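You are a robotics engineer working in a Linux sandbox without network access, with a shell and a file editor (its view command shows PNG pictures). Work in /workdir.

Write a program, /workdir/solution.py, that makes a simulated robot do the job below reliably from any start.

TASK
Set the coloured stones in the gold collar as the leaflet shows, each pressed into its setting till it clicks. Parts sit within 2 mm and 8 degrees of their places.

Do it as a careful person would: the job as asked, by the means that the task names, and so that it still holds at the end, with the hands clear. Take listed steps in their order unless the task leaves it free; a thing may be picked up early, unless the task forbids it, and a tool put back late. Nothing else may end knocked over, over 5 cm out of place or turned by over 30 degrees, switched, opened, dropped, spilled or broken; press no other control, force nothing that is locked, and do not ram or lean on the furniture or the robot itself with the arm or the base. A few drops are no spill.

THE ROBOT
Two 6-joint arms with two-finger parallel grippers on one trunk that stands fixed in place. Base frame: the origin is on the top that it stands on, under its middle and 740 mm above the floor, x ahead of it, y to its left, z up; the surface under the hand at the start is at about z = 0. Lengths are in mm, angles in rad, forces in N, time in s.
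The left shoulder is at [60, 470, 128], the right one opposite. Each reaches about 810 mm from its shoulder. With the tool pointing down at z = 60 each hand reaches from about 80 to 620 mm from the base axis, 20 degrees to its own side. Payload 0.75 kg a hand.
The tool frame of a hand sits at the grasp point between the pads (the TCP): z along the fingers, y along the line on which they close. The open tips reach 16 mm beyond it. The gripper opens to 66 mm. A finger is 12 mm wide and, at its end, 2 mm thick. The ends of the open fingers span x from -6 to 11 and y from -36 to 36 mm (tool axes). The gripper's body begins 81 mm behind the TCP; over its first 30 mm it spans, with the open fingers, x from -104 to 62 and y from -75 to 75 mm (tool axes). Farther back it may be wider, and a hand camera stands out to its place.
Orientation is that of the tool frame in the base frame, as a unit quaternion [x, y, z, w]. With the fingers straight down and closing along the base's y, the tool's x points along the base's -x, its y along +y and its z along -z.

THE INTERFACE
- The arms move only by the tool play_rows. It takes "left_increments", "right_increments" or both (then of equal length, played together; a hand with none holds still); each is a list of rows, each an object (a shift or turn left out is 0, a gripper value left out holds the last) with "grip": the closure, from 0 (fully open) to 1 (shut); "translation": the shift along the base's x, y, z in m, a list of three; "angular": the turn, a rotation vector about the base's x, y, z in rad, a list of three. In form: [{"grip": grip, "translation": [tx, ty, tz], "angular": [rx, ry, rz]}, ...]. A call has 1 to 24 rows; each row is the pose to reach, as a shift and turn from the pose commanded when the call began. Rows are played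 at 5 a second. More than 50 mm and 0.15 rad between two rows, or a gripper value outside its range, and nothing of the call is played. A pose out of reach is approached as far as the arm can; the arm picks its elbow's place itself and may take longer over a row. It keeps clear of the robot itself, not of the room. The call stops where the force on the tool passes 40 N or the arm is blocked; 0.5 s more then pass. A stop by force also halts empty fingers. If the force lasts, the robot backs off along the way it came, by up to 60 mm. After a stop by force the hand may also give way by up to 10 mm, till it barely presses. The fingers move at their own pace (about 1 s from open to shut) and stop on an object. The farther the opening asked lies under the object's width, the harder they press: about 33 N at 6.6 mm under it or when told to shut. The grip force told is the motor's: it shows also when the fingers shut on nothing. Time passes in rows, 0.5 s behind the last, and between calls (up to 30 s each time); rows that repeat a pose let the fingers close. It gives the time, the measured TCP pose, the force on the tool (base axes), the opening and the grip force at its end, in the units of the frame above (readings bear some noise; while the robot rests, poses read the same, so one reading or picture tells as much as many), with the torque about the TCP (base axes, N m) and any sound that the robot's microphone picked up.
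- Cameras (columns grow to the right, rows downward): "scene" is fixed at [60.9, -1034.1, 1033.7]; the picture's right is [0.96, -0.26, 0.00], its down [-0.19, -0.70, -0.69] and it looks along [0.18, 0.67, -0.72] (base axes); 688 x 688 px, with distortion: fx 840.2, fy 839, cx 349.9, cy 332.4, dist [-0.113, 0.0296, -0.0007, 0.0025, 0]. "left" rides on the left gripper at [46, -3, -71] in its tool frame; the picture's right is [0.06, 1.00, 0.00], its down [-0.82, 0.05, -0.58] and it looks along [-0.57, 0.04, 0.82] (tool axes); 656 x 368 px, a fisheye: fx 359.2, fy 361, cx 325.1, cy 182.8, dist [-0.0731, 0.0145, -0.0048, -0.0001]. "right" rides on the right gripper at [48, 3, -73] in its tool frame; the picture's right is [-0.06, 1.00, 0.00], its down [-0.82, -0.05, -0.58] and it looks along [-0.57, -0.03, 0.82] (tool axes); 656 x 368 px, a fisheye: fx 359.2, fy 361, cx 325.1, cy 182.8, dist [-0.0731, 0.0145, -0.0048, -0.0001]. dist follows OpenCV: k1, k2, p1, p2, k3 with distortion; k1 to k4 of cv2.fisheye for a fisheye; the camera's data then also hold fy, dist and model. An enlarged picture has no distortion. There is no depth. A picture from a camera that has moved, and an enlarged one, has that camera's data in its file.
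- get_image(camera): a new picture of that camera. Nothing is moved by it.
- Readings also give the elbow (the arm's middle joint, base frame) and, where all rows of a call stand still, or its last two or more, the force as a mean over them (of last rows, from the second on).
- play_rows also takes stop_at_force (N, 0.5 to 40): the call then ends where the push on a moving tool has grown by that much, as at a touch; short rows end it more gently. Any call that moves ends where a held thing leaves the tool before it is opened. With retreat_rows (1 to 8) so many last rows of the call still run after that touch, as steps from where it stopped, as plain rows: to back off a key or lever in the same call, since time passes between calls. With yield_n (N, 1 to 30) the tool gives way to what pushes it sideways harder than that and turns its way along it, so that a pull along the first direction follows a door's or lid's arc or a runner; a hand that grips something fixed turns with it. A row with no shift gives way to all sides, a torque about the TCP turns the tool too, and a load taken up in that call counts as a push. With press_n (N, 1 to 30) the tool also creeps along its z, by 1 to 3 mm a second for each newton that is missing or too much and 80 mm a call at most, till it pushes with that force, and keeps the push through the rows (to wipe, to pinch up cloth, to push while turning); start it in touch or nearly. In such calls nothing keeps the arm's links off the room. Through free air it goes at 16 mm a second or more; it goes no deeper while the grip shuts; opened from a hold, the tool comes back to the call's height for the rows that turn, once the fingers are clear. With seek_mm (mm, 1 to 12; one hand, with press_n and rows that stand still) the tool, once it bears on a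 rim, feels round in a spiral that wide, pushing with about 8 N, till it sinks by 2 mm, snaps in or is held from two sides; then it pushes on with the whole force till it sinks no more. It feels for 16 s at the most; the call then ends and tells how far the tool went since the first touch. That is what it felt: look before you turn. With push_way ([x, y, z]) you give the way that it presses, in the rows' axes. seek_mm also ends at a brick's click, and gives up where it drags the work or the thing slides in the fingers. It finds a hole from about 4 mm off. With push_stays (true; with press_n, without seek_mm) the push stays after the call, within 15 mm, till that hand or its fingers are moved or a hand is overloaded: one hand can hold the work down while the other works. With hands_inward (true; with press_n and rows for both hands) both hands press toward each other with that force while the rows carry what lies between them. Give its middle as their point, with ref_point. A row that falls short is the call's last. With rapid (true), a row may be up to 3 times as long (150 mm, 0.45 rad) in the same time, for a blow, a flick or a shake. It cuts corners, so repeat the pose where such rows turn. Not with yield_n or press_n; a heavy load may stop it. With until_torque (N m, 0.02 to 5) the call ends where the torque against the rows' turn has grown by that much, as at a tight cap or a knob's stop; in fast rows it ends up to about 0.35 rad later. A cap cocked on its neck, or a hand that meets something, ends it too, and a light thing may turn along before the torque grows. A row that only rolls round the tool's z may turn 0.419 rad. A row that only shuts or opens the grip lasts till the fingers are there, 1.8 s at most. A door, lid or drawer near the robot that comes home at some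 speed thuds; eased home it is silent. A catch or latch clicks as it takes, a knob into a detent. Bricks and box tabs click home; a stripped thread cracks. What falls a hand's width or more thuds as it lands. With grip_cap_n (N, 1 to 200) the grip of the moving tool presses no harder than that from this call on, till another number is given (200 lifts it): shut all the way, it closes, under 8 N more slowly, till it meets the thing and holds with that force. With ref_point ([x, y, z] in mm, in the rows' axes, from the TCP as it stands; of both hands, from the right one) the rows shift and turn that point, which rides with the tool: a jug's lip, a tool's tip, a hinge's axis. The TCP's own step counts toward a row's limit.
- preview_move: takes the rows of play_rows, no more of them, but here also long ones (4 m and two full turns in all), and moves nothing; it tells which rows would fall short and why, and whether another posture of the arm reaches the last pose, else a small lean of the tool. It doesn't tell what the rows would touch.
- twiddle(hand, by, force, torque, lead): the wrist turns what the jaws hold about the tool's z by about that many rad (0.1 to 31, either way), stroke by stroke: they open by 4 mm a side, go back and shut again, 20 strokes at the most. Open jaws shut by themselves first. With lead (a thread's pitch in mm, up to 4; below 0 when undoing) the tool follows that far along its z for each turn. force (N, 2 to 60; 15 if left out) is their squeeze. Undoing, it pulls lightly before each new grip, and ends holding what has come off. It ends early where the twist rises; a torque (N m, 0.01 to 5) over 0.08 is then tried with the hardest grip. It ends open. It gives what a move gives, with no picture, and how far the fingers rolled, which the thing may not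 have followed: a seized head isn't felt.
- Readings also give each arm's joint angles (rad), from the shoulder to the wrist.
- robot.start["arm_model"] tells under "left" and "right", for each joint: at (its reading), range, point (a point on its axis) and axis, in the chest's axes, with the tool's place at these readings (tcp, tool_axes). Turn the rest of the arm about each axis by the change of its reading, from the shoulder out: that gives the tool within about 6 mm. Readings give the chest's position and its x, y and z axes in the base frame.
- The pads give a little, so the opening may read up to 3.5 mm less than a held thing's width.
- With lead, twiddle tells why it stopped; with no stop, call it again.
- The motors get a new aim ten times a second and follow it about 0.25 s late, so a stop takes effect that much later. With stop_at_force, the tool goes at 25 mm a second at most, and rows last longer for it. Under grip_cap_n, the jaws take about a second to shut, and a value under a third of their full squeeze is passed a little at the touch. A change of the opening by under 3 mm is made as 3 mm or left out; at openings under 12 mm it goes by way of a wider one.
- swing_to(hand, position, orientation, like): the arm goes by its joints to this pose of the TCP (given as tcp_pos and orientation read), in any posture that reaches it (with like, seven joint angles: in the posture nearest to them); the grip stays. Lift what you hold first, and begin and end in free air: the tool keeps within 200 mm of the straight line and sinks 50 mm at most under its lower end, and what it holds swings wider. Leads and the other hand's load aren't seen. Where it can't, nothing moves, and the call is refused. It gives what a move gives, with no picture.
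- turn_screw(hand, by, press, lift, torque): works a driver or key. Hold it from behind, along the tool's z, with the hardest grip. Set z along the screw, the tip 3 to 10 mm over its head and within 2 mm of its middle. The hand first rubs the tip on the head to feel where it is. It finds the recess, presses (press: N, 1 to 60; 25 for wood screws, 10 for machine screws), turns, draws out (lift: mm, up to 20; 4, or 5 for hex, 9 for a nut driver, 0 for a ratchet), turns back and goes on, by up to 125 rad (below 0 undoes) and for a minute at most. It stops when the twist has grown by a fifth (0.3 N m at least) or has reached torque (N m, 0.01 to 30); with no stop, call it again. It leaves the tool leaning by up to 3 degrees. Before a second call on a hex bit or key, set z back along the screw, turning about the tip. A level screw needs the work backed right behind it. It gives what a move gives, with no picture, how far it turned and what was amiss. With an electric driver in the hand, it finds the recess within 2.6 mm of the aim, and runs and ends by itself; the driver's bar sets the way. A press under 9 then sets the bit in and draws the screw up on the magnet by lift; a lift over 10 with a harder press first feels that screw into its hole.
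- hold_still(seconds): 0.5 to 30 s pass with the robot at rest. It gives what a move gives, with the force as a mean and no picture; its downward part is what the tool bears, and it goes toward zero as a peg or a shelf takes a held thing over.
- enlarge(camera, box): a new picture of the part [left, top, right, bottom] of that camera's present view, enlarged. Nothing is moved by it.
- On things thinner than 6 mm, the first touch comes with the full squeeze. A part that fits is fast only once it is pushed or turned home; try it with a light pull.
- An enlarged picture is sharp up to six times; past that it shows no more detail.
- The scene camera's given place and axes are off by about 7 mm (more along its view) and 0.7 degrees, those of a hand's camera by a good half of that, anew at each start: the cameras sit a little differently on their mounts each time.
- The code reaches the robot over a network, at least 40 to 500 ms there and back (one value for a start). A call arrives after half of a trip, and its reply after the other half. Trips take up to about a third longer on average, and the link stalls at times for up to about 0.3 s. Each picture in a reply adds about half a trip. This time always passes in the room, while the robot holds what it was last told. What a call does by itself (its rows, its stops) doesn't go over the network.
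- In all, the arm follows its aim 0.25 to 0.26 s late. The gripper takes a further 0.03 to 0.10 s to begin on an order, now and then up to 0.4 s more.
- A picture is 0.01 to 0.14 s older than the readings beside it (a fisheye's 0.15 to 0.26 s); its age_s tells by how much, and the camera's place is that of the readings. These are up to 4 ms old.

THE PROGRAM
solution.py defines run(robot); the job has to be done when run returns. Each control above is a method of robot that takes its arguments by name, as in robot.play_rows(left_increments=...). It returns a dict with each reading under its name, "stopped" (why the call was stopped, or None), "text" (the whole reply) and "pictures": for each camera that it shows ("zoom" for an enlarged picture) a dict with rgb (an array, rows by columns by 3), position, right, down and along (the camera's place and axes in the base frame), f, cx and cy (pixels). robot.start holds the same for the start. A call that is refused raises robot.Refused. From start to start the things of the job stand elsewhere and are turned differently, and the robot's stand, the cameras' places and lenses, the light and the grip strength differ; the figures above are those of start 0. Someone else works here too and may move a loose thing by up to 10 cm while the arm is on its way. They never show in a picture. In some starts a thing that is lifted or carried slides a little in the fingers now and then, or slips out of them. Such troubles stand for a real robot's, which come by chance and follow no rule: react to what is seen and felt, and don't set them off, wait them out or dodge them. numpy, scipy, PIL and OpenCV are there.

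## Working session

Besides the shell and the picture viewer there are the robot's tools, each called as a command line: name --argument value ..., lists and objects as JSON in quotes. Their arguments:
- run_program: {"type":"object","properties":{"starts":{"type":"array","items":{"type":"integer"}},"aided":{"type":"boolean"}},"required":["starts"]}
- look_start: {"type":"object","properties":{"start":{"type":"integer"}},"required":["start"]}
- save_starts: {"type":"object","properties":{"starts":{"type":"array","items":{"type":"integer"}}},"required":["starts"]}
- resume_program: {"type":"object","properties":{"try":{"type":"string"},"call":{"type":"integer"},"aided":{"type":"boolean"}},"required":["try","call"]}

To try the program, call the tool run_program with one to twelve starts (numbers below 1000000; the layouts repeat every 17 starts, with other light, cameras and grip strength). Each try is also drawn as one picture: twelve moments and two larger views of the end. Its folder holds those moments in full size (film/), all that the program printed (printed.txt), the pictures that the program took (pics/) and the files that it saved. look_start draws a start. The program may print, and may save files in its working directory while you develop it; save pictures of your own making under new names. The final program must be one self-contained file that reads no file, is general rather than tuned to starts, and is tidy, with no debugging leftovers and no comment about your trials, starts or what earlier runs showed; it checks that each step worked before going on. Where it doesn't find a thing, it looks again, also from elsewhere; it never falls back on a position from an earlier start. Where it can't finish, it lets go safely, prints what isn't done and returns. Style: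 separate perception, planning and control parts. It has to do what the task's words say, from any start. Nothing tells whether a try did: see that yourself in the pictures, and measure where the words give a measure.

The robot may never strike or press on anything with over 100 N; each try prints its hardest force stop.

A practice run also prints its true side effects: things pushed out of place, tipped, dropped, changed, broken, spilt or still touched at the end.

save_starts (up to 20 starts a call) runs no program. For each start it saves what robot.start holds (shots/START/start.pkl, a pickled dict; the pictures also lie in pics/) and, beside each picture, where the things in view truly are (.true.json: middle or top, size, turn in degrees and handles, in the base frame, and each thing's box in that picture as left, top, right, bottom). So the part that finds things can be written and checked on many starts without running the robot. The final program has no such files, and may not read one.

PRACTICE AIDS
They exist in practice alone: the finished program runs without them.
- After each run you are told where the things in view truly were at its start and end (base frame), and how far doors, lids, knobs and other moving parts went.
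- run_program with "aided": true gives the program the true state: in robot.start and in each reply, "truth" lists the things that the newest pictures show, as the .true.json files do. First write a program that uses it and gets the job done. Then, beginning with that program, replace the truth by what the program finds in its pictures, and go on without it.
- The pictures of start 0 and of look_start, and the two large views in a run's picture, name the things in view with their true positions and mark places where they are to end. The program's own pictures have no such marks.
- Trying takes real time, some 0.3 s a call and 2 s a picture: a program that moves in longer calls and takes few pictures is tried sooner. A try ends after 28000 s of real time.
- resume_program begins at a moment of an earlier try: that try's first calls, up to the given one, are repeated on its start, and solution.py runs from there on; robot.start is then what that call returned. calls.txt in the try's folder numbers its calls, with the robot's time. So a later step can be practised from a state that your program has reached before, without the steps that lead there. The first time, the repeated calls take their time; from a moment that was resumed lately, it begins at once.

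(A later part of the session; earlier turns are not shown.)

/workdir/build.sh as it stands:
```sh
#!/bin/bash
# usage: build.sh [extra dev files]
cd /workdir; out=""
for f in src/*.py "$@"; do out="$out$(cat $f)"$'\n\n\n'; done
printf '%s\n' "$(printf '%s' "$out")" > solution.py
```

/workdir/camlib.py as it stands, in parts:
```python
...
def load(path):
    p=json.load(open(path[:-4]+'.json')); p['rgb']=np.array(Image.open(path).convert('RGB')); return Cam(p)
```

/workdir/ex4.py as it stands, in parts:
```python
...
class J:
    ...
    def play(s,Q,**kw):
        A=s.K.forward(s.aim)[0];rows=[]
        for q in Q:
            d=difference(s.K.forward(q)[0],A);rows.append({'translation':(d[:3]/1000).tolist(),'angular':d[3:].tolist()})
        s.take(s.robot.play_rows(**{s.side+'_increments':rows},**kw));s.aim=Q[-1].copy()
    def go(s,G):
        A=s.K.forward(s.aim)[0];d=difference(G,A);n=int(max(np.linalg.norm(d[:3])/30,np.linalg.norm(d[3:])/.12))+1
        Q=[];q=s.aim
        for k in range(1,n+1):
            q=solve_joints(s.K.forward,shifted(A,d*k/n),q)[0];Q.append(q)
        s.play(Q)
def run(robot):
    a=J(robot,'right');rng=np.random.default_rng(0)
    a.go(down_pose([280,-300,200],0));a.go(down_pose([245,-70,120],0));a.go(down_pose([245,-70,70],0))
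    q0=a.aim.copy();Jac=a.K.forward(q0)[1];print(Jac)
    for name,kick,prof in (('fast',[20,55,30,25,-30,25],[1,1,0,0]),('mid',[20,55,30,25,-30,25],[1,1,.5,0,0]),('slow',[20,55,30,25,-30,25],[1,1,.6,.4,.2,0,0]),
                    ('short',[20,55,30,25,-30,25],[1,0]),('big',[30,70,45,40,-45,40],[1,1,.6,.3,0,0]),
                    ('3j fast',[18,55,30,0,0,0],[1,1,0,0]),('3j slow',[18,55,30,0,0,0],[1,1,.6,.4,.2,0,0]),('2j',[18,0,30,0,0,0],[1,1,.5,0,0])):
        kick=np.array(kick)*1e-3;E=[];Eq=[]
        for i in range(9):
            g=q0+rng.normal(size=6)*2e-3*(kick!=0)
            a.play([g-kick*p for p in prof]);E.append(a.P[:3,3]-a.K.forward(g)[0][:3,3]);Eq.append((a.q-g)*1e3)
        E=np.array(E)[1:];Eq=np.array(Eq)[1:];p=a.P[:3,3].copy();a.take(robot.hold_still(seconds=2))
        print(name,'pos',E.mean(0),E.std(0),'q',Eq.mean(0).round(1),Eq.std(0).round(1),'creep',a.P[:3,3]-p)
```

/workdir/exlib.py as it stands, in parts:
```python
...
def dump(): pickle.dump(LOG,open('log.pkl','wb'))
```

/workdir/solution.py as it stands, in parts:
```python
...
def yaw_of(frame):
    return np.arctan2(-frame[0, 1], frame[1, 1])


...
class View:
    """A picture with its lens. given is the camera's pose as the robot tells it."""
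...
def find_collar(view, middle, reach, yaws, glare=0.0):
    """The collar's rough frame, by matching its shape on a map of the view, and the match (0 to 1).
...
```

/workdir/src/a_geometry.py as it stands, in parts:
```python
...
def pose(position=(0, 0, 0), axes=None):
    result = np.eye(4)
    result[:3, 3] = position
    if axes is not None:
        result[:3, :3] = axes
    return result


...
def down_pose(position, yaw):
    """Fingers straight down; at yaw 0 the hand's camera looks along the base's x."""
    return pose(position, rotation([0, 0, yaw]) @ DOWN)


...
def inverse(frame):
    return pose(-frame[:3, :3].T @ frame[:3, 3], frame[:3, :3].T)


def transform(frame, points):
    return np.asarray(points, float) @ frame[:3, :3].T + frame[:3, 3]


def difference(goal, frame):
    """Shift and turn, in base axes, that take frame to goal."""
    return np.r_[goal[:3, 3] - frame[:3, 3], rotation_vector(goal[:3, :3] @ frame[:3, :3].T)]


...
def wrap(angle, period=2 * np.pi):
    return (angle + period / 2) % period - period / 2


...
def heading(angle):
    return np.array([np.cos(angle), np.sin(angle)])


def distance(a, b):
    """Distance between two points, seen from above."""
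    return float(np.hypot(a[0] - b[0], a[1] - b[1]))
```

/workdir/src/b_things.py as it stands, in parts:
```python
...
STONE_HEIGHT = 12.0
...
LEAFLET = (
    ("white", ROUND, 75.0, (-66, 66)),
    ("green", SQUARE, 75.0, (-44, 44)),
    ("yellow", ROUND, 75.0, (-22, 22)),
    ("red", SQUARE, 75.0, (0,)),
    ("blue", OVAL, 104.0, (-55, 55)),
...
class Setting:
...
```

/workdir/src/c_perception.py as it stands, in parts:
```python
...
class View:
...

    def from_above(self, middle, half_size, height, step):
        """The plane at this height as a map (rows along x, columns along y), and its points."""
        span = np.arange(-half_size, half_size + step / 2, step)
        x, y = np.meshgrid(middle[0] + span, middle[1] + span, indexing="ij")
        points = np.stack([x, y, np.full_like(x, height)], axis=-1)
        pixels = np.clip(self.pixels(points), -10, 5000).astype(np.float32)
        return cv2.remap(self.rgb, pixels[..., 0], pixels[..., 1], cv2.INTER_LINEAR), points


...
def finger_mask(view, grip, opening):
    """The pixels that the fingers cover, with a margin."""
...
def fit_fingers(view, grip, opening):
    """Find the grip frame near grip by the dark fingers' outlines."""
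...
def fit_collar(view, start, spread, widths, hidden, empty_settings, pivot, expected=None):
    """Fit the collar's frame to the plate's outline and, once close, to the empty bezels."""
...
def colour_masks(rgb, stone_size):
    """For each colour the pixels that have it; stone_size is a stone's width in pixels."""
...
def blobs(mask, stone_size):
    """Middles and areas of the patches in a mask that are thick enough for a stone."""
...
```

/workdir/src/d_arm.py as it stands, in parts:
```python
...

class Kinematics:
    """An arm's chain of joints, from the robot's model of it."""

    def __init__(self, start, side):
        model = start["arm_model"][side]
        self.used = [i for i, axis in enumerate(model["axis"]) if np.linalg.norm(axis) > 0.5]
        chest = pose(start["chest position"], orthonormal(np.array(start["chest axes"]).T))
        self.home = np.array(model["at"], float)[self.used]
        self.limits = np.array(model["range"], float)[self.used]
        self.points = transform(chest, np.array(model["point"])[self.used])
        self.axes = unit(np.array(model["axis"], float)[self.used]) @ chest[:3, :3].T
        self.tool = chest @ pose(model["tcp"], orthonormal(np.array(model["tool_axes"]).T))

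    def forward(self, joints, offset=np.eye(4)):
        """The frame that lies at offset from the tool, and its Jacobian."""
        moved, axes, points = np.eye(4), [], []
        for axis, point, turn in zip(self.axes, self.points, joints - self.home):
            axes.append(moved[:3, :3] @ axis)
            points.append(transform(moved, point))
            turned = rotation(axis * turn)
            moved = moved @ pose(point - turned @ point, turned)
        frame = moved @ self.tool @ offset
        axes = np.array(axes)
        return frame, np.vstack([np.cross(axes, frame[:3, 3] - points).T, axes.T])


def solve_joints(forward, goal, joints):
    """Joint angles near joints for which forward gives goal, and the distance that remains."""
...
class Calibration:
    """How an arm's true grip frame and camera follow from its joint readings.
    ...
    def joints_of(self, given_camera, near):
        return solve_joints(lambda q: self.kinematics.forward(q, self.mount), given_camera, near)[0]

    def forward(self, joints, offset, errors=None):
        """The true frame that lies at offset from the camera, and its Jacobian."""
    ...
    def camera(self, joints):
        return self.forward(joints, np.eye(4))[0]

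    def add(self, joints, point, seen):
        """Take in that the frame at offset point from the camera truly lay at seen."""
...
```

run_program --starts '[2]' --aided true

```text
start 2: the program crashed; ended at 80 s after 44 calls; force stops 0; side effects: none; picture: runs/007_start2/film.png
truly, at the start (base frame, mm): white round stone middle [338.0, -325.0, 10.0], turned -94.0 degrees; green square stone middle [259.0, 216.0, 10.0], turned 121.0 degrees; yellow round stone middle [309.0, 246.0, 10.0], turned 58.0 degrees; red square stone middle [357.0, -369.0, 10.0], turned -60.0 degrees; yellow round stone middle [282.0, -312.0, 10.0], turned -24.0 degrees; green square stone middle [299.0, 149.0, 10.0], turned 116.0 degrees; white round stone middle [321.0, -401.0, 10.0], turned 59.0 degrees; blue oval stone middle [348.0, 178.0, 10.0], turned 93.0 degrees; teal oval stone middle [353.0, 226.0, 10.0], turned 11.0 degrees; red oval stone middle [304.0, 197.0, 10.0], turned 29.0 degrees; red oval stone middle [246.0, -344.0, 10.0], turned 19.0 degrees; teal oval stone middle [255.0, 168.0, 10.0], turned -48.0 degrees; blue oval stone middle [265.0, -388.0, 10.0], turned -3.0 degrees; white ladybird earring middle [409.0, 447.0, 5.0], turned -48.0 degrees; red ladybird earring middle [344.0, 446.0, 5.0], turned -132.0 degrees; green ladybird earring middle [412.0, 373.0, 5.0], turned -109.0 degrees
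truly, at the end (base frame, mm): white round stone middle [338.0, -325.0, 10.0], turned -94.0 degrees; green square stone middle [259.0, 216.0, 10.0], turned 121.0 degrees; yellow round stone middle [309.0, 246.0, 10.0], turned 58.0 degrees; red square stone middle [357.0, -369.0, 10.0], turned -60.0 degrees; yellow round stone middle [282.0, -312.0, 10.0], turned -24.0 degrees; green square stone middle [299.0, 149.0, 10.0], turned 116.0 degrees; white round stone middle [321.0, -401.0, 10.0], turned 59.0 degrees; blue oval stone middle [348.0, 178.0, 10.0], turned 93.0 degrees; teal oval stone middle [353.0, 226.0, 10.0], turned 11.0 degrees; red oval stone middle [304.0, 197.0, 10.0], turned 29.0 degrees; red oval stone middle [246.0, -344.0, 10.0], turned 19.0 degrees; teal oval stone middle [255.0, 168.0, 10.0], turned -48.0 degrees; blue oval stone middle [265.0, -388.0, 10.0], turned -3.0 degrees; white ladybird earring middle [409.0, 447.0, 5.0], turned -48.0 degrees; red ladybird earring middle [344.0, 446.0, 5.0], turned -132.0 degrees; green ladybird earring middle [412.0, 373.0, 5.0], turned -109.0 degrees
[[-400.01  -24.42 -132.89 -167.04  -83.99    0.03]
 [ 185.29  -52.72 -286.82   77.4  -181.19   -0.09]
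 [   0.   -440.84 -276.49    0.03    0.01   -0.  ]
 [   0.     -0.91   -0.91    0.39   -0.91   -0.  ]
 [   0.      0.42    0.42    0.84    0.42   -0.  ]
 [   1.      0.      0.     -0.39    0.     -1.  ]]
fast pos [-0.36 -1.48  2.85] [0.92 1.38 1.11] q [  6.2  -8.9   3.9 -16.5   4.   11.2] [2.3 4.4 7.2 2.3 5.9 3.2] creep [-0.3 -0.4 -1.1]
mid pos [ 0.17 -0.29  3.42] [0.58 0.47 0.56] q [  6.3  -5.6  -3.3 -16.4   7.8  12.9] [1.7 2.4 2.6 1.7 2.9 3.1] creep [-0.3 -0.5 -1.2]
slow pos [ 0.45 -0.63  2.95] [0.53 0.62 0.43] q [  5.4  -6.5  -0.2 -16.5   4.2  11.7] [1.5 2.4 3.1 1.5 3.1 1.8] creep [-0.6 -0.3 -1. ]
short pos [ 1.92 -0.77  2.61] [0.97 1.16 1.51] q [  2.6  -2.9  -4.6 -17.5   7.7   6.7] [3.2 2.3 5.9 2.3 6.4 4.3] creep [-0.9 -0.2 -1.3]
Traceback (most recent call last):
  File "solution.py", line 656, in run
    a.play([g-kick*p for p in prof]);E.append(a.P[:3,3]-a.K.forward(g)[0][:3,3]);Eq.append((a.q-g)*1e3)
    ~~~~~~^^^^^^^^^^^^^^^^^^^^^^^^^^
  File "solution.py", line 639, in play
    s.take(s.robot.play_rows(**{s.side+'_increments':rows},**kw));s.aim=Q[-1].copy()
           ~~~~~~~~~~~~~~~~~^^^^^^^^^^^^^^^^^^^^^^^^^^^^^^^^^^^^
Refused: row 1 steps farther than a row can; nothing moved
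```

```bash
cd /workdir && python - <<'E'
s=open('ex4.py').read()
s=s[:s.index('def run')]
open('exj.py','w').write(s)
open('ex5.py','w').write('''
def run(robot):
    a=J(robot,'right');rng=np.random.default_rng(0)
    a.go(down_pose([280,-300,200],0));a.go(down_pose([245,-70,120],0));a.go(down_pose([245,-70,70],0))
    q0=a.aim.copy();a.play([q0-[0,.016,0,0,0,0]]*2);q0=a.aim.copy();Jac=a.K.forward(q0)[1][:3]
    for j,A in ((0,.015),(2,.025),(3,.025),(4,.025)):
        col=Jac[:,j];L=np.linalg.norm(col);e=np.eye(6)[j]
        for name,prof in (('1row',[-1,-1,.15,.15,0]),('3row',[-1,-1,-.6,-.2,.15,.15,0]),('dith',[1,-.8,.6,-.45,.35,-.25,.15,0]),('pulse',[-1,.5,0])):
            out=[];oth=[]
            for i in range(8):
                g=q0+e*rng.normal()*3e-3;p0=a.P[:3,3].copy()
                a.play([g+e*A*p for p in prof]);d=a.P[:3,3]-a.K.forward(g)[0][:3,3];out.append(d@col/L)
                m=a.P[:3,3]-p0;oth.append(np.linalg.norm(m-col*(m@col)/L**2))
            out=np.array(out);print(j,name,'sd',out.std().round(2),(out-out.mean()).round(1),'mean',out.mean().round(1),'other',np.round(oth,1))
        out=[]
        for amp in (.2,.3,.4,.5,.6,-.2,-.3,-.4,-.5,-.6,.3,.4,.5,-.3,-.4,-.5):
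            p0=a.P[:3,3].copy();g=a.aim.copy();a.play([g+e*A*amp,g]);m=(a.P[:3,3]-p0)@col/L;out.append((amp,round(m,1)))
        print(j,'pulses',' '.join(f'{x}:{y}' for x,y in out))
        a.play([q0]*2)
''')
E
./build.sh exj.py ex5.py
```

```text
(no output)
```

run_program --starts '[2]' --aided true

```text
start 2: the program ran to its end; ended at 345 s after 200 calls; force stops 0; side effects: none; picture: runs/008_start2/film.png
truly, at the start (base frame, mm): white round stone middle [338.0, -325.0, 10.0], turned -94.0 degrees; green square stone middle [259.0, 216.0, 10.0], turned 121.0 degrees; yellow round stone middle [309.0, 246.0, 10.0], turned 58.0 degrees; red square stone middle [357.0, -369.0, 10.0], turned -60.0 degrees; yellow round stone middle [282.0, -312.0, 10.0], turned -24.0 degrees; green square stone middle [299.0, 149.0, 10.0], turned 116.0 degrees; white round stone middle [321.0, -401.0, 10.0], turned 59.0 degrees; blue oval stone middle [348.0, 178.0, 10.0], turned 93.0 degrees; teal oval stone middle [353.0, 226.0, 10.0], turned 11.0 degrees; red oval stone middle [304.0, 197.0, 10.0], turned 29.0 degrees; red oval stone middle [246.0, -344.0, 10.0], turned 19.0 degrees; teal oval stone middle [255.0, 168.0, 10.0], turned -48.0 degrees; blue oval stone middle [265.0, -388.0, 10.0], turned -3.0 degrees; white ladybird earring middle [409.0, 447.0, 5.0], turned -48.0 degrees; red ladybird earring middle [344.0, 446.0, 5.0], turned -132.0 degrees; green ladybird earring middle [412.0, 373.0, 5.0], turned -109.0 degrees
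truly, at the end (base frame, mm): white round stone middle [338.0, -325.0, 10.0], turned -94.0 degrees; green square stone middle [259.0, 216.0, 10.0], turned 121.0 degrees; yellow round stone middle [309.0, 246.0, 10.0], turned 58.0 degrees; red square stone middle [357.0, -369.0, 10.0], turned -60.0 degrees; yellow round stone middle [282.0, -312.0, 10.0], turned -24.0 degrees; green square stone middle [299.0, 149.0, 10.0], turned 116.0 degrees; white round stone middle [321.0, -401.0, 10.0], turned 59.0 degrees; blue oval stone middle [348.0, 178.0, 10.0], turned 93.0 degrees; teal oval stone middle [353.0, 226.0, 10.0], turned 11.0 degrees; red oval stone middle [304.0, 197.0, 10.0], turned 29.0 degrees; red oval stone middle [246.0, -344.0, 10.0], turned 19.0 degrees; teal oval stone middle [255.0, 168.0, 10.0], turned -48.0 degrees; blue oval stone middle [265.0, -388.0, 10.0], turned -3.0 degrees; white ladybird earring middle [409.0, 447.0, 5.0], turned -48.0 degrees; red ladybird earring middle [344.0, 446.0, 5.0], turned -132.0 degrees; green ladybird earring middle [412.0, 373.0, 5.0], turned -109.0 degrees
0 1row sd 0.51 [-0.7 -0.1 -0.2 -0.3  0.2 -0.2  0.1  1.2] mean 0.5 other [0.2 0.2 0.4 0.2 0.3 0.6 0.4 0.5]
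0 3row sd 0.53 [ 1.3 -0.1  0.1 -0.1 -0.5 -0.4 -0.3 -0.1] mean 0.9 other [0.6 0.3 0.3 0.2 1.1 0.4 0.3 0.6]
0 dith sd 0.33 [-0.1  0.4 -0.1 -0.4 -0.5  0.3  0.3  0.2] mean 1.4 other [0.4 0.9 0.9 0.1 0.3 0.2 0.8 0.1]
0 pulse sd 0.42 [ 0.4 -0.3  0.7  0.1  0.1 -0.1 -0.2 -0.8] mean 0.8 other [0.2 0.2 0.1 0.4 0.  0.1 0.4 0.5]
0 pulses 0.2:0.3 0.3:1.2 0.4:0.0 0.5:0.0 0.6:0.3 -0.2:-0.5 -0.3:0.0 -0.4:-0.5 -0.5:-0.9 -0.6:0.1 0.3:1.3 0.4:0.4 0.5:0.1 -0.3:-0.1 -0.4:-0.7 -0.5:-0.3
2 1row sd 0.72 [ 0.4  0.3 -1.4 -0.7  0.3  0.6  0.9 -0.5] mean 4.9 other [0.6 0.2 0.1 1.1 0.8 1.  0.5 0.1]
2 3row sd 1.03 [ 0.3  1.7  0.9  0.2 -1.   0.3 -1.7 -0.8] mean 4.4 other [0.2 0.5 0.5 0.5 0.7 0.6 0.9 0.5]
2 dith sd 1.05 [ 0.1  1.  -1.  -1.1 -0.8 -0.6  0.4  2.1] mean 6.7 other [0.4 0.4 0.3 0.4 0.7 0.6 0.4 1.2]
2 pulse sd 0.98 [ 1.  -0.   0.6  0.8  0.4 -2.2 -0.9  0.3] mean 4.5 other [0.7 0.2 0.5 0.3 0.4 0.7 0.5 0.3]
2 pulses 0.2:0.2 0.3:0.2 0.4:1.5 0.5:0.1 0.6:1.0 -0.2:-1.5 -0.3:-0.1 -0.4:-1.0 -0.5:0.0 -0.6:0.5 0.3:0.3 0.4:0.3 0.5:1.6 -0.3:-2.8 -0.4:-1.0 -0.5:-0.2
3 1row sd 0.29 [-0.2  0.5 -0.1  0.4  0.2 -0.  -0.4 -0.3] mean 1.1 other [1.2 0.6 0.4 0.4 0.1 0.6 0.5 0.1]
3 3row sd 0.52 [-0.2  0.3 -0.8 -0.8  0.6  0.6  0.5 -0.2] mean 1.9 other [0.6 0.8 0.8 0.2 0.2 0.7 0.1 0.1]
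3 dith sd 0.36 [ 0.8  0.1  0.2 -0.5 -0.2 -0.3 -0.1 -0. ] mean 1.2 other [0.1 0.7 0.9 0.5 0.5 0.7 0.5 0.9]
3 pulse sd 0.2 [ 0.2 -0.2 -0.1  0.4  0.  -0.1 -0.2  0.1] mean 1.2 other [0.5 0.2 0.3 0.6 0.2 0.1 0.6 0.3]
3 pulses 0.2:-0.0 0.3:-0.0 0.4:0.7 0.5:0.4 0.6:-0.0 -0.2:-1.4 -0.3:-0.1 -0.4:-0.0 -0.5:-0.0 -0.6:-0.4 0.3:1.3 0.4:-0.1 0.5:0.0 -0.3:-0.3 -0.4:0.2 -0.5:-0.5
4 1row sd 0.55 [-0.6  0.1 -0.8  0.7 -0.5  0.6  0.6 -0.1] mean 2.6 other [0.6 0.1 0.2 0.  0.3 0.1 0.6 0.5]
4 3row sd 0.58 [-1.   0.7  0.4  0.3 -0.8 -0.4  0.4  0.4] mean 3.1 other [0.5 0.4 0.  0.5 0.7 0.7 0.1 0.3]
4 dith sd 0.29 [-0.3  0.1  0.5  0.1  0.2  0.2 -0.3 -0.4] mean 3.2 other [0.5 0.1 0.1 0.3 0.3 0.2 0.2 0.2]
4 pulse sd 0.42 [-0.7 -0.1 -0.4  0.6  0.1 -0.2  0.2  0.5] mean 3.6 other [0.7 0.2 0.3 0.3 0.5 0.2 0.2 0.4]
4 pulses 0.2:-0.2 0.3:-0.6 0.4:0.0 0.5:0.6 0.6:0.0 -0.2:-1.3 -0.3:0.0 -0.4:-0.1 -0.5:-0.8 -0.6:0.1 0.3:1.3 0.4:0.5 0.5:0.8 -0.3:-0.2 -0.4:-0.6 -0.5:0.2
```

```bash
cd /workdir && cat > tmp/t4.py <<'E'
exec(open('/workdir/solution.py').read())
import pickle,json,glob
np.set_printoptions(suppress=True,linewidth=200,precision=0)
T={}
for s in range(17):
    th=[]
    for c in ('scene','left','right'):
        d=json.load(open(f'shots/{s}/pics/000_{c}.true.json')); d=d if isinstance(d,list) else d.get('things',d)
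        for t in d:
            if not any(t['name']==u['name'] and t['centre']==u['centre'] for u in th): th.append(t)
    st=pickle.load(open(f'shots/{s}/start.pkl','rb')); v=View(st['pictures']['scene'])
    f,sc=find_collar(v,(300,0),330,np.radians(np.arange(-12,13,2)))
    S=np.array([t['centre'][:2] for t in th if t['name'].endswith('stone')]); R=S[S[:,1]<f[1,3]];Lf=S[S[:,1]>=f[1,3]]
    r=np.hypot(*(R-[60,-470]).T); l=np.hypot(*(Lf-[60,470]).T); lr=np.hypot(*(Lf-[60,-470]).T)
    dd=np.hypot(*(S[:,None]-S[None]).T)+np.eye(len(S))*999
    print(s,len(S),'collar',f[:2,3],round(np.degrees(yaw_of(f))),'R r',r.min().round(),r.max().round(),'L r',l.min().round(),l.max().round(),'L from R',lr.min().round(),'mast',np.hypot(*S.T).min().round(),'xmax',R[:,0].max(),Lf[:,0].max(),'gap',dd.min().round(),[(t['centre'][:2],t['yaw']) for t in th if 'leaflet' in t['name']],'hands',np.array(st['left_tcp_pos']),np.array(st['right_tcp_pos']))
    T[s]=th
pickle.dump(T,open('tmp/truth17.pkl','wb'))
print([t for t in T[0] if 'leaflet' in t['name'] or 'tray' in t['name']])
E
python tmp/t4.py
```

```text
0 13 collar [ 306. -178.] 0 R r 177.0 283.0 L r 340.0 436.0 L from R 542.0 mast 155.0 xmax 342.0 231.0 gap 47.0 [([554.0, 560.0], -90.0)] hands [396. 469. 251.] [ 336. -447.  256.]
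1 13 collar [316. -48.] 0 R r 186.0 282.0 L r 408.0 503.0 L from R 678.0 mast 365.0 xmax 300.0 460.0 gap 47.0 [] hands [397. 470. 291.] [ 296. -345.  296.]
2 13 collar [322. -72.] 0 R r 221.0 314.0 L r 323.0 410.0 L from R 664.0 mast 305.0 xmax 357.0 353.0 gap 48.0 [] hands [395. 470. 205.] [ 341. -477.  326.]
3 13 collar [ 310. -114.] 2 R r 168.0 281.0 L r 328.0 424.0 L from R 593.0 mast 234.0 xmax 333.0 302.0 gap 48.0 [([554.0, 610.0], -90.0)] hands [396. 470. 272.] [ 314. -416.  278.]
4 13 collar [318. -60.] 2 R r 244.0 341.0 L r 274.0 374.0 L from R 664.0 mast 280.0 xmax 382.0 303.0 gap 48.0 [] hands [396. 471. 204.] [ 289. -426.  309.]
5 13 collar [320. -58.] -2 R r 229.0 342.0 L r 330.0 426.0 L from R 650.0 mast 298.0 xmax 357.0 352.0 gap 47.0 [] hands [397. 470. 271.] [ 260. -370.  277.]
6 13 collar [312. -62.] -2 R r 239.0 340.0 L r 342.0 440.0 L from R 673.0 mast 339.0 xmax 372.0 395.0 gap 47.0 [([592.0, -76.0], -98.0)] hands [290.  -1. 222.] [ 293. -405.  324.]
7 13 collar [326. -76.] 0 R r 215.0 317.0 L r 385.0 479.0 L from R 698.0 mast 382.0 xmax 338.0 451.0 gap 48.0 [] hands [397. 470. 291.] [ 296. -428.  295.]
8 13 collar [312. -74.] 0 R r 178.0 275.0 L r 359.0 472.0 L from R 698.0 mast 354.0 xmax 289.0 423.0 gap 47.0 [] hands [396. 470. 204.] [ 312. -380.  323.]
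9 13 collar [314. -68.] 0 R r 167.0 258.0 L r 317.0 425.0 L from R 676.0 mast 287.0 xmax 225.0 365.0 gap 47.0 [] hands [396. 470. 205.] [ 324. -499.  343.]
10 13 collar [318. -70.] 0 R r 205.0 302.0 L r 294.0 389.0 L from R 652.0 mast 277.0 xmax 318.0 318.0 gap 47.0 [] hands [397. 471. 260.] [ 391. -418.  263.]
11 13 collar [298. -46.] 0 R r 204.0 301.0 L r 244.0 330.0 L from R 644.0 mast 225.0 xmax 312.0 229.0 gap 47.0 [] hands [396. 470. 205.] [ 263. -387.  322.]
12 13 collar [ 312. -192.] 0 R r 170.0 282.0 L r 378.0 456.0 L from R 504.0 mast 130.0 xmax 338.0 228.0 gap 48.0 [([554.0, 560.0], -90.0)] hands [397. 470. 271.] [ 383. -431.  276.]
13 13 collar [308. -70.] 0 R r 189.0 285.0 L r 286.0 383.0 L from R 681.0 mast 313.0 xmax 297.0 341.0 gap 47.0 [] hands [396. 470. 206.] [ 269. -395.  319.]
14 13 collar [302. -66.] 0 R r 200.0 303.0 L r 290.0 382.0 L from R 606.0 mast 218.0 xmax 319.0 261.0 gap 47.0 [] hands [396. 470. 205.] [ 279. -313.  356.]
15 13 collar [312. -56.] 0 R r 191.0 304.0 L r 302.0 397.0 L from R 683.0 mast 324.0 xmax 319.0 358.0 gap 48.0 [] hands [396. 471. 204.] [ 282. -309.  348.]
16 13 collar [324. -72.] 0 R r 186.0 280.0 L r 263.0 359.0 L from R 657.0 mast 266.0 xmax 309.0 289.0 gap 47.0 [] hands [396. 469. 247.] [ 335. -453.  252.]
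[{'name': 'leaflet', 'centre': [554.0, 560.0, 133.0], 'size': [420.0, 193.0, 265.0], 'yaw': -90.0, 'tilt': 0, 'foot_top_z': [0.0, 265.0], 'box': [310, -32, 443, 178]}, {'name': 'stone tray', 'centre': [286.0, -431.0, 6.0], 'size': [150.0, 190.0, 11.0], 'yaw': -100.0, 'tilt': 0, 'foot_top_z': [0.0, 11.0], 'box': [315, 461, 459, 563]}]
```

```bash
cd /workdir && cat > ex6.py <<'E'
def run(robot):
    a=J(robot,'right')
    def show(t):
        r=a.r;d=difference(a.P,a.K.forward(a.aim)[0]);Jc=a.K.forward(a.q)[1]
        F=np.array(r.get('right_mean force',r['right_contact_force']))
        print(t,'pos',a.P[:3,3],'err',d[:3],'tilt',np.degrees(d[3:]).round(1),'F',F,'dq',((a.q-a.aim)*1e3).round(0),'tau',(Jc.T@np.r_[F/1e3,r['right_ft_torque']]).round(1),r['stopped'])
    a.go(down_pose([280,-300,200],0));a.go(down_pose([320,-72,120],0))
    robot.play_rows(right_increments=[{'grip':1}])
    for z in (60,45,35,25,15,5,-5,-15):
        a.go(down_pose([320,-72,z],0));a.play([a.aim]*3);show(z)
    a.go(down_pose([320,-72,70],0));a.play([a.aim]*3);show('up')
    a.go(down_pose([320,-72,40],0));a.play([a.aim]*3);show('down')
    a.play([a.aim]*15,press_n=20);show('press');print(a.r['text'][:900])
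    a.play([a.aim]*3);show('still')
    a.go(down_pose([320,-72,70],0));a.play([a.aim]*3);show('up30')
    a.go(down_pose([320,-72,100],0));a.play([a.aim]*3);show('up60')
    a.go(down_pose([320,-72,70],0));a.play([a.aim]*3);show('down30')
E
./build.sh exj.py ex6.py
```

```text
(no output)
```

run_program --starts '[2]' --aided true

```text
start 2: the program ran to its end; ended at 45 s after 31 calls; force stops 1, the hardest at 50 N; side effects: none; picture: runs/009_start2/film.png
truly, at the start (base frame, mm): white round stone middle [338.0, -325.0, 10.0], turned -94.0 degrees; green square stone middle [259.0, 216.0, 10.0], turned 121.0 degrees; yellow round stone middle [309.0, 246.0, 10.0], turned 58.0 degrees; red square stone middle [357.0, -369.0, 10.0], turned -60.0 degrees; yellow round stone middle [282.0, -312.0, 10.0], turned -24.0 degrees; green square stone middle [299.0, 149.0, 10.0], turned 116.0 degrees; white round stone middle [321.0, -401.0, 10.0], turned 59.0 degrees; blue oval stone middle [348.0, 178.0, 10.0], turned 93.0 degrees; teal oval stone middle [353.0, 226.0, 10.0], turned 11.0 degrees; red oval stone middle [304.0, 197.0, 10.0], turned 29.0 degrees; red oval stone middle [246.0, -344.0, 10.0], turned 19.0 degrees; teal oval stone middle [255.0, 168.0, 10.0], turned -48.0 degrees; blue oval stone middle [265.0, -388.0, 10.0], turned -3.0 degrees; white ladybird earring middle [409.0, 447.0, 5.0], turned -48.0 degrees; red ladybird earring middle [344.0, 446.0, 5.0], turned -132.0 degrees; green ladybird earring middle [412.0, 373.0, 5.0], turned -109.0 degrees
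truly, at the end (base frame, mm): white round stone middle [338.0, -325.0, 10.0], turned -94.0 degrees; green square stone middle [259.0, 216.0, 10.0], turned 121.0 degrees; yellow round stone middle [309.0, 246.0, 10.0], turned 58.0 degrees; red square stone middle [357.0, -369.0, 10.0], turned -60.0 degrees; yellow round stone middle [282.0, -312.0, 10.0], turned -24.0 degrees; green square stone middle [299.0, 149.0, 10.0], turned 116.0 degrees; white round stone middle [321.0, -401.0, 10.0], turned 59.0 degrees; blue oval stone middle [348.0, 178.0, 10.0], turned 93.0 degrees; teal oval stone middle [353.0, 226.0, 10.0], turned 11.0 degrees; red oval stone middle [304.0, 197.0, 10.0], turned 29.0 degrees; red oval stone middle [246.0, -344.0, 10.0], turned 19.0 degrees; teal oval stone middle [255.0, 168.0, 10.0], turned -48.0 degrees; blue oval stone middle [265.0, -388.0, 10.0], turned -3.0 degrees; white ladybird earring middle [409.0, 447.0, 5.0], turned -48.0 degrees; red ladybird earring middle [344.0, 446.0, 5.0], turned -132.0 degrees; green ladybird earring middle [412.0, 373.0, 5.0], turned -109.0 degrees
-4. -16.  53.  11.] tau [ 0.   0.4  1.3 -0.1  0.8 -0. ] None
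-5 pos [320.6 -72.6  34.6] err [ 0.6 -0.6 39.6] tilt [ 0.7 -1.4 -0. ] F [ 0.41  0.1  11.9 ] dq [  4. -76. -13. -15.  66.  11.] tau [-0.1 -5.2 -2.9 -0.1  0.3 -0.1] None
-15 pos [320.6 -72.7  34.5] err [ 0.6 -0.7 49.5] tilt [ 1.  -1.6  0.1] F [-3.64 -5.9  25.22] dq [  4. -98. -12. -15.  79.   9.] tau [ -0.  -10.6  -4.   -0.    2.   -0.1] None
up pos [319.2 -74.7  85.8] err [-0.8 -2.7 15.8] tilt [-1.3 -0.1 -0. ] F [ 1.55  2.4  -4.65] dq [  4. -14. -32. -14.  63.   8.] tau [ 0.   2.   0.4  0.  -0.7  0. ] None
down pos [320.6 -72.7  71.8] err [ 0.6 -0.7 31.8] tilt [ 0.3 -1.3 -0. ] F [3.17 4.35 2.51] dq [  5. -51. -27. -16.  61.  10.] tau [-0.1 -1.3 -2.1 -0.  -0.9 -0. ] None
press pos [321.7 -70.4  34.3] err [ 1.7  1.6 -5.7] tilt [ 1.4 -1.8  0.1] F [-0.61 -0.73 13.55] dq [  5.  -8.  35. -15. -65.   9.] tau [ 0.1 -5.8 -2.9  0.1  0.7 -0.1] None
time: 35.8
left_tcp_pos: [395.0, 469.5, 204.9]
left_orientation: [0.001, 1.0, 0.003, -0.003]
left_contact_force: [0.8, 0.3, 0.5]
left_mean force: [0.44, -0.02, -0.1]
left_ft_torque: [0.01, 0.01, 0.02]
left_opening: 65.9
left_grasp_force: 0.1
left_joint angles: [0.005, -0.072, 0.0, 1.733, -0.005, 1.489, 0.003]
left_elbow: [98.0, 469.9, 431.9]
right_tcp_pos: [321.7, -70.4, 34.3]
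right_orientation: [-0.001, 1.0, 0.012, 0.016]
right_contact_force: [-3.9, -3.8, 20.8]
right_mean force: [-0.61, -0.73, 13.55]
right_ft_torque: [-0.45, 0.45, 0.09]
right_opening: 0.0
right_grasp_force: 0.0
right_joint angles: [0.997, 0.51, 0.0, 1.497, -0.014, 1.098, 1.0]
right_elbow: [168.0, -303.2, 361.0]
right joints allow a turn about the tool's z of: [1.92, -4.014]
chest position: [-0.2, 0.0, 128.1]
chest axes: [[1.0, 0.0, 0.0002], [0.0, 1.0, -0.0001], [-0.0002, 0.0001, 1.0]]
stops so far: 1, the hardest at 50 
still pos [321.7 -70.4  34.3] err [ 1.7  1.6 -5.7] tilt [ 1.4 -1.8  0.1] F [-3.21 -4.34 21.39] dq [  5.  -8.  35. -15. -65.   9.] tau [ 0.2 -9.2 -3.7  0.1  1.4 -0.1] None
up30 pos [319.7 -73.8  40.9] err [ -0.3  -1.8 -29.1] tilt [-0.3 -0.8 -0. ] F [-3.58 -5.13 -2.98] dq [  5.  29.  54. -16. -86.  11.] tau [ 0.1  1.8  2.6  0.1  1.  -0. ] None
up60 pos [319.6 -74.4  61.8] err [ -0.4  -2.4 -38.2] tilt [-1.1 -0.2 -0. ] F [ 1.24  2.32 -5.12] dq [  4.  42.  64. -15. -91.   9.] tau [ 0.1  2.1  0.5  0.1 -0.7 -0. ] None
down30 pos [321.6 -70.9  52.2] err [  1.6   1.1 -17.8] tilt [ 0.6 -1.3 -0. ] F [2.23 3.3  2.87] dq [  4.  14.  40. -14. -74.   9.] tau [-0.  -1.5 -1.9 -0.  -0.6  0. ] None
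```

```bash
cd /workdir && head -9 runs/009_start2/printed.txt; grep -n "stops so far" -A3 runs/009_start2/printed.txt | head; cat runs/009_start2/calls.txt | head -32 | tr '\n' ';'
```

```text
60 pos [320.8 -72.7  61.6] err [ 0.8 -0.7  1.6] tilt [-0.6 -0.5 -0.1] F [1.27 1.63 3.97] dq [  3.   0.  -6. -13.  10.   9.] tau [-0.1 -1.8 -1.5 -0.  -0.2 -0. ] None
45 pos [320.3 -72.8  47.2] err [ 0.3 -0.8  2.2] tilt [-0.5 -0.6 -0.1] F [1.14 1.33 3.81] dq [  4.  -4.  -2. -14.   7.  11.] tau [-0.1 -1.7 -1.4 -0.  -0.1  0. ] None
35 pos [319.3 -74.1  37. ] err [-0.7 -2.1  2. ] tilt [-0.6 -0.5 -0.1] F [1.51 1.46 3.71] dq [  4.  -7.   5. -13.   6.  11.] tau [-0.2 -1.8 -1.5 -0.1 -0.2  0. ] None
25 pos [319.5 -73.3  34.2] err [-0.5 -1.3  9.2] tilt [-0.5 -0.6 -0.1] F [-0.12 -1.74 18.92] dq [  5. -17.  -5. -14.  23.  13.] tau [-0.4 -8.3 -4.1 -0.1  0.9 -0. ] None
15 pos [319.4 -73.4  34.2] err [-0.6 -1.4 19.2] tilt [-0.  -1.  -0.1] F [-2.71 -6.18 30.56] dq [  6. -39.  -2. -17.  32.  15.] tau [ -0.5 -13.1  -5.4  -0.1   2.1  -0.1] None
5 pos [319.3 -74.7  34.8] err [-0.7 -2.7 29.8] tilt [ 0.1 -1.  -0. ] F [-2.1  -3.35 -0.17] dq [  4. -60.  -4. -16.  53.  11.] tau [ 0.   0.4  1.3 -0.1  0.8 -0. ] None
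-5 pos [320.6 -72.6  34.6] err [ 0.6 -0.6 39.6] tilt [ 0.7 -1.4 -0. ] F [ 0.41  0.1  11.9 ] dq [  4. -76. -13. -15.  66.  11.] tau [-0.1 -5.2 -2.9 -0.1  0.3 -0.1] None
-15 pos [320.6 -72.7  34.5] err [ 0.6 -0.7 49.5] tilt [ 1.  -1.6  0.1] F [-3.64 -5.9  25.22] dq [  4. -98. -12. -15.  79.   9.] tau [ -0.  -10.6  -4.   -0.    2.   -0.1] None
up pos [319.2 -74.7  85.8] err [-0.8 -2.7 15.8] tilt [-1.3 -0.1 -0. ] F [ 1.55  2.4  -4.65] dq [  4. -14. -32. -14.  63.   8.] tau [ 0.   2.   0.4  0.  -0.7  0. ] None
34:stops so far: 1, the hardest at 50 
35-still pos [321.7 -70.4  34.3] err [ 1.7  1.6 -5.7] tilt [ 1.4 -1.8  0.1] F [-3.21 -4.34 21.39] dq [  5.  -8.  35. -15. -65.   9.] tau [ 0.2 -9.2 -3.7  0.1  1.4 -0.1] None
36-up30 pos [319.7 -73.8  40.9] err [ -0.3  -1.8 -29.1] tilt [-0.3 -0.8 -0. ] F [-3.58 -5.13 -2.98] dq [  5.  29.  54. -16. -86.  11.] tau [ 0.1  1.8  2.6  0.1  1.  -0. ] None
37-up60 pos [319.6 -74.4  61.8] err [ -0.4  -2.4 -38.2] tilt [-1.1 -0.2 -0. ] F [ 1.24  2.32 -5.12] dq [  4.  42.  64. -15. -91.   9.] tau [ 0.1  2.1  0.5  0.1 -0.7 -0. ] None
1 2.3 s play_rows;2 4.9 s play_rows;3 6.8 s play_rows;4 8.0 s play_rows;5 9.4 s play_rows;6 10.4 s play_rows;7 11.8 s play_rows;8 12.9 s play_rows;9 14.3 s play_rows;10 15.3 s play_rows;11 16.7 s play_rows;12 17.7 s play_rows;13 19.2 s play_rows;14 20.5 s play_rows;15 21.9 s play_rows;16 22.9 s play_rows;17 24.3 s play_rows;18 25.3 s play_rows;19 26.7 s play_rows;20 28.1 s play_rows;21 29.6 s play_rows;22 30.6 s play_rows;23 32.0 s play_rows;24 35.8 s play_rows;25 37.2 s play_rows;26 38.5 s play_rows;27 39.9 s play_rows;28 41.1 s play_rows;29 42.5 s play_rows;30 43.5 s play_rows;31 44.9 s play_rows;
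```

```bash
cd /workdir && cat > src/e_motion.py <<'E'
class Arm:
    """One arm with its camera, steered by where its grip frame truly is.

    Friction lets each joint trail its aim by PLAY and the load lets it sag. The aims allow for
    both; the sag is learnt anew with every move.
    """

    PLAY = np.array([0.003, 0.015, 0.009, 0.004, 0.005, 0.004])
    STIFFNESS = np.array([45, 330, 280, 10, 40, 10]) * 1e3
    FULL_OPENING = 66.0

    def __init__(self, robot, side):
        self.robot, self.side = robot, side
        self.lens = View(robot.start["pictures"][side])
        self.kinematics = Kinematics(robot.start, side)
        self.calibration = Calibration(self.kinematics, self.lens.given)
        self.shoulder = self.kinematics.points[1]
        self.read(robot.start)
        self.aim, self.sag = self.joints.copy(), np.zeros(6)

    def read(self, reply):
        def reading(name):
            return np.array(reply[f"{self.side}_{name}"], float)

        tool = pose(reading("tcp_pos"), Rotation.from_quat(reading("orientation")).as_matrix())
        near = reading("joint angles")[self.kinematics.used]
        self.joints = solve_joints(self.kinematics.forward, tool, near)[0]
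        self.opening, self.push = float(reading("opening")), float(reading("contact_force")[2])
        self.reply = reply

    def forward(self, joints):
        return self.calibration.forward(joints, self.calibration.grip_in_camera)

    @property
    def grip(self):
        return self.forward(self.joints)[0]

    def posture(self, goal):
        """Joint angles that put the grip frame at goal, or None where it is out of reach."""
        bearing = np.arctan2(*(goal[:3, 3] - self.shoulder)[1::-1])
        guess = np.array([bearing, 0.2, 1.7, 0, 1.2, wrap(bearing - yaw_of(goal))])
        joints, miss = solve_joints(self.forward, goal, guess)
        low, high = self.kinematics.limits.T
        return joints if miss < 0.5 and (low + 0.08 < joints).all() and (joints < high - 0.08).all() else None

    def look(self, points=None):
        """A picture from the hand's camera: the whole view, or enlarged round these points."""
        if points is None:
            picture = self.robot.get_image(camera=self.side)["pictures"][self.side]
        else:
            self.lens.camera = self.calibration.camera(self.joints)
            box = self.lens.box_around(points)
            picture = self.robot.enlarge(camera=self.side, box=box)["pictures"]["zoom"]
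        view = View(picture)
        self.joints = self.calibration.joints_of(view.given, self.joints)
        view.camera = self.calibration.camera(self.joints)
        return view

    def play(self, aims, opening=None, **options):
        """Send the joints' aims as rows."""
        for first in range(0, len(aims), 24):
            chunk = aims[first:first + 24]
            origin = self.kinematics.forward(self.aim)[0]
            steps = [difference(self.kinematics.forward(aim)[0], origin) for aim in chunk]
            rows = [{"translation": (step[:3] / 1000).tolist(), "angular": step[3:].tolist()}
                    for step in steps]
            if opening is not None:
                rows[0]["grip"] = float(np.clip(1 - opening / self.FULL_OPENING, 0, 1))
            self.read(self.robot.play_rows(**{f"{self.side}_increments": rows}, **options))
            self.aim = chunk[-1]
            if self.reply["stopped"]:
                self.aim = self.joints - self.sag
                raise Setback(f"the {self.side} arm was stopped: {self.reply['stopped']}")

    def move(self, goal, opening=None, stride=30.0):
        """Take the grip frame to goal, its height changing evenly on the way."""
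        end = self.posture(goal)
        if end is None:
            raise Setback(f"a place is out of the {self.side} arm's reach")
        start, height = self.joints, self.grip[2, 3]
        tools = [self.kinematics.forward(joints)[0] for joints in np.linspace(start, end, 9)]
        steps = np.array([difference(*pair) for pair in zip(tools[1:], tools)])
        count = int(8 * max(np.linalg.norm(steps[:, :3], axis=1).max() / stride,
                            np.linalg.norm(steps[:, 3:], axis=1).max() / 0.115)) + 1
        path = [start]
        for share in np.arange(1, count + 1) / count:
            joints = start + share * (end - start)
            frame = self.forward(joints)[0]
            frame[2, 3] = height + share * (goal[2, 3] - height)
            path.append(solve_joints(self.forward, frame, joints)[0])
        leads = self.PLAY * np.clip(np.diff(path, axis=0) / 0.001, -1, 1)
        aims = list(np.array(path[1:]) - self.sag + leads)
        self.play(aims + [aims[-1], end - self.sag], opening)
        self.sag = self.sag + 0.7 * (self.joints - end) * (np.abs(self.joints - start) > 0.005)

    def set_opening(self, opening):
        self.play([self.aim] * 3, opening)
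E
python - <<'E'
import re
p='/workdir/src/c_perception.py'; s=open(p).read()
s=s.replace('''    def from_above(self''','''    def box_around(self, points):
        """A square part of the picture that holds these points, as far as it can."""
        pixels = self.pixels(points)
        low, high = pixels.min(axis=0), pixels.max(axis=0)
        side = int(np.clip((high - low).max(), self.size[0] / 6, self.size.min()))
        corner = np.clip((low + high - side) / 2, 0, self.size - side).astype(int)
        return [int(value) for value in (*corner, *(corner + side))]

    def from_above(self''')
s+='''

def stone_patches(view, middle, half_size, floor):
    """Colour and place of each patch that could be a stone on a floor of this height."""
    top, points = view.from_above(middle, half_size, floor + STONE_HEIGHT / 2, 1.0)
    return [(colour, points[round(row), round(column)])
            for colour, mask in colour_masks(top, 16).items()
            for (column, row), area in blobs(mask, 16) if 90 < area < 800]
'''
open(p,'w').write(s)
p='/workdir/src/d_arm.py'; s=open(p).read()
s=s.replace('''class Kinematics:''','''class Setback(Exception):
    """A step did not work out."""


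class Kinematics:''',1)
open(p,'w').write(s)
E
cat > dev.py <<'E'
import pickle,time
np.set_printoptions(suppress=True,linewidth=200,precision=2)
LOG=[];MOVES=[];TAG=['']
DEG=np.r_[1,1,1,57.3,57.3,57.3]
_look=Arm.look;_move=Arm.move
class Spy:
    def __init__(s,robot): s._r=robot;s.start=robot.start;s.Refused=robot.Refused;s.truth={};s.last=None
    def __getattr__(s,n):
        f=getattr(s._r,n)
        def g(**k):
            r=f(**k);s.last=r
            return r
        return g
def look(self,points=None):
    v=_look(self,points);r=self.robot.last
    LOG.append(dict(tag=TAG[0],side=self.side,pic=list(r['pictures'].values())[0],camera=v.camera,joints=self.joints,opening=self.opening,truth=r.get('truth'),gic=self.calibration.grip_in_camera,errors=self.calibration.errors))
    return v
def move(self,goal,*a,**k):
    q0=self.joints;sag=self.sag;_move(self,goal,*a,**k);end=self.posture(goal)
    MOVES.append((self.side,q0,end,self.joints,sag,difference(self.grip,goal)))
Arm.look=look;Arm.move=move
def dump(): pickle.dump((LOG,MOVES),open('log.pkl','wb'))
E
cat > ex7.py <<'E'
def ball(p,r): return np.array(p)+r*np.vstack([np.eye(3),-np.eye(3)])
def view_pose(target,height,yaw):
    back=(height+89)*np.tan(np.radians(35))-40
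    return down_pose([*(np.array(target[:2])-back*heading(yaw)),target[2]+height],yaw)
def run(robot):
  robot=Spy(robot)
  try:
    sv=View(robot.start['pictures']['scene'])
    collar,sc=find_collar(sv,(300,0),330,np.radians(np.arange(-180,180,6)))
    collar,sc=find_collar(sv,collar[:2,3],10,yaw_of(collar)+np.radians(np.arange(-5,6,1)))
    settings=[Setting(c,s,r,np.radians(a)) for c,s,r,A in LEAFLET for a in A]
    piv=(-85,0,0);P=pose(piv);bib=transform(collar,piv)
    arms={s:Arm(robot,s) for s in('right','left')}
    for side,a in arms.items():
        C=a.calibration;sg=1 if side=='left' else -1
        park=down_pose([320,sg*440,200],0)
        a.move(park,opening=40);a.set_opening(40)
        TAG[0]='fingers';v=a.look(transform(a.grip,ball([0,0,-5],30)));ff=fit_fingers(v,a.grip,a.opening)
        C.grip_in_camera=inverse(v.camera)@ff.frame;print(side,'fingers',(C.mount@C.grip_in_camera)[:3,3],round(ff.share,2))
        a.set_opening(66)
        bearing=np.arctan2(*(bib-a.shoulder)[1::-1])
        for h,yaw in (((130,0.0),(100,1.0),(100,-1.0),(80,0.0)) if side=='right' else ((150,bearing),(130,bearing+.5),(130,bearing-.5))):
            g=view_pose(bib,h,yaw)
            while distance(g[:3,3],a.shoulder)>530: g[:2,3]-=10*heading(bearing)
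            a.move(g);TAG[0]='collar';v=a.look();hid=finger_mask(v,a.grip,a.opening)
            f,sc=find_collar(v,collar[:2,3],40,yaw_of(collar)+np.radians(np.arange(-10,11,2)),0.8)
            fit=fit_collar(v,f,[10,10,10,.06,.06,.06],(20,14,8,4,3,2),hid,settings,piv)
            print(' collar',round(sc,2),'miss',difference(fit.frame@P,collar@P)*DEG,fit.matched,round(fit.share,2))
            C.add(a.joints,inverse(v.camera)@fit.frame@P,collar@P)
        spot=transform(collar,[-40,sg*260,-20])
        a.move(view_pose(spot,200,0));TAG[0]='survey';v=a.look()
        pp=stone_patches(v,spot,220,4);print(' patches',[(c,p[:2].round().tolist()) for c,p in pp])
        pp=[(c,p) for c,p in pp if distance(p,spot)<130 and distance(p,collar[:3,3])>135]
        a.look(np.vstack([ball(p,25) for c,p in pp]))
        for c,p in pp[:7]:
            yaw=np.random.uniform(-.9,.9)
            for h in (50,14):
                a.move(down_pose([p[0],p[1],10+h],yaw),opening=34);TAG[0]=f'stone {c} {h}';a.look(ball(p,22))
            a.move(down_pose([p[0],p[1],60],yaw))
        a.move(park)
  finally: dump()
E
./build.sh dev.py ex7.py
```

```text
(no output)
```

run_program --starts '[2]' --aided true

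```text
start 2: the program crashed; ended at 94 s after 59 calls; force stops 0; side effects: none; picture: runs/010_start2/film.png
truly, at the start (base frame, mm): white round stone middle [338.0, -325.0, 10.0], turned -94.0 degrees; green square stone middle [259.0, 216.0, 10.0], turned 121.0 degrees; yellow round stone middle [309.0, 246.0, 10.0], turned 58.0 degrees; red square stone middle [357.0, -369.0, 10.0], turned -60.0 degrees; yellow round stone middle [282.0, -312.0, 10.0], turned -24.0 degrees; green square stone middle [299.0, 149.0, 10.0], turned 116.0 degrees; white round stone middle [321.0, -401.0, 10.0], turned 59.0 degrees; blue oval stone middle [348.0, 178.0, 10.0], turned 93.0 degrees; teal oval stone middle [353.0, 226.0, 10.0], turned 11.0 degrees; red oval stone middle [304.0, 197.0, 10.0], turned 29.0 degrees; red oval stone middle [246.0, -344.0, 10.0], turned 19.0 degrees; teal oval stone middle [255.0, 168.0, 10.0], turned -48.0 degrees; blue oval stone middle [265.0, -388.0, 10.0], turned -3.0 degrees; white ladybird earring middle [409.0, 447.0, 5.0], turned -48.0 degrees; red ladybird earring middle [344.0, 446.0, 5.0], turned -132.0 degrees; green ladybird earring middle [412.0, 373.0, 5.0], turned -109.0 degrees
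truly, at the end (base frame, mm): white round stone middle [338.0, -325.0, 10.0], turned -94.0 degrees; green square stone middle [259.0, 216.0, 10.0], turned 121.0 degrees; yellow round stone middle [309.0, 246.0, 10.0], turned 58.0 degrees; red square stone middle [357.0, -369.0, 10.0], turned -60.0 degrees; yellow round stone middle [301.0, -365.0, 10.0], turned -28.0 degrees; green square stone middle [299.0, 149.0, 10.0], turned 116.0 degrees; white round stone middle [321.0, -401.0, 10.0], turned 59.0 degrees; blue oval stone middle [348.0, 178.0, 10.0], turned 93.0 degrees; teal oval stone middle [353.0, 226.0, 10.0], turned 11.0 degrees; red oval stone middle [304.0, 197.0, 10.0], turned 29.0 degrees; red oval stone middle [246.0, -344.0, 10.0], turned 19.0 degrees; teal oval stone middle [255.0, 168.0, 10.0], turned -48.0 degrees; blue oval stone middle [265.0, -388.0, 10.0], turned -3.0 degrees; stone tray middle [302.0, -357.0, 6.0], turned -103.0 degrees; stone tray middle [304.0, 197.0, 6.0], turned -59.0 degrees; leaflet middle [533.0, -202.0, 133.0], turned -92.0 degrees
right fingers [-0.07 -4.41 16.35] 0.45
 collar 0.79 miss [-16.28   4.35  -6.04   2.1    2.09  -4.43] 536 0.73
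 collar 0.87 miss [ 0.61  5.73  1.38  0.67 -0.35  0.01] 565 0.71
 collar 0.88 miss [-1.88 -0.53  0.01  0.36 -0.71 -0.18] 589 0.77
 collar 0.8 miss [ 0.47 -0.54 -0.09 -0.27  0.03 -0.12] 429 0.65
 patches [('red', [251.0, -346.0]), ('red', [363.0, -369.0]), ('yellow', [286.0, -313.0]), ('yellow', [486.0, -310.0]), ('yellow', [486.0, -281.0]), ('blue', [271.0, -390.0]), ('white', [75.0, -493.0]), ('white', [219.0, -209.0]), ('white', [239.0, -256.0]), ('white', [250.0, -438.0]), ('white', [330.0, -402.0]), ('white', [346.0, -325.0]), ('white', [389.0, -376.0]), ('white', [411.0, -370.0]), ('white', [502.0, -295.0])]
left fingers [ 8.41  0.92 17.6 ] 0.63
 collar 0.78 miss [-25.24  -8.21   0.1   -2.06   0.58  -3.27] 648 0.76
 collar 0.92 miss [-1.64 -0.64 -2.83 -0.52  0.32 -0.14] 598 0.74
Traceback (most recent call last):
  File "solution.py", line 794, in run
    a.move(g);TAG[0]='collar';v=a.look();hid=finger_mask(v,a.grip,a.opening)
    ~~~~~~^^^
  File "solution.py", line 764, in move
    q0=self.joints;sag=self.sag;_move(self,goal,*a,**k);end=self.posture(goal)
                                ~~~~~^^^^^^^^^^^^^^^^^^
  File "solution.py", line 725, in move
    raise Setback(f"a place is out of the {self.side} arm's reach")
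<run_path>.Setback: a place is out of the left arm's reach
```

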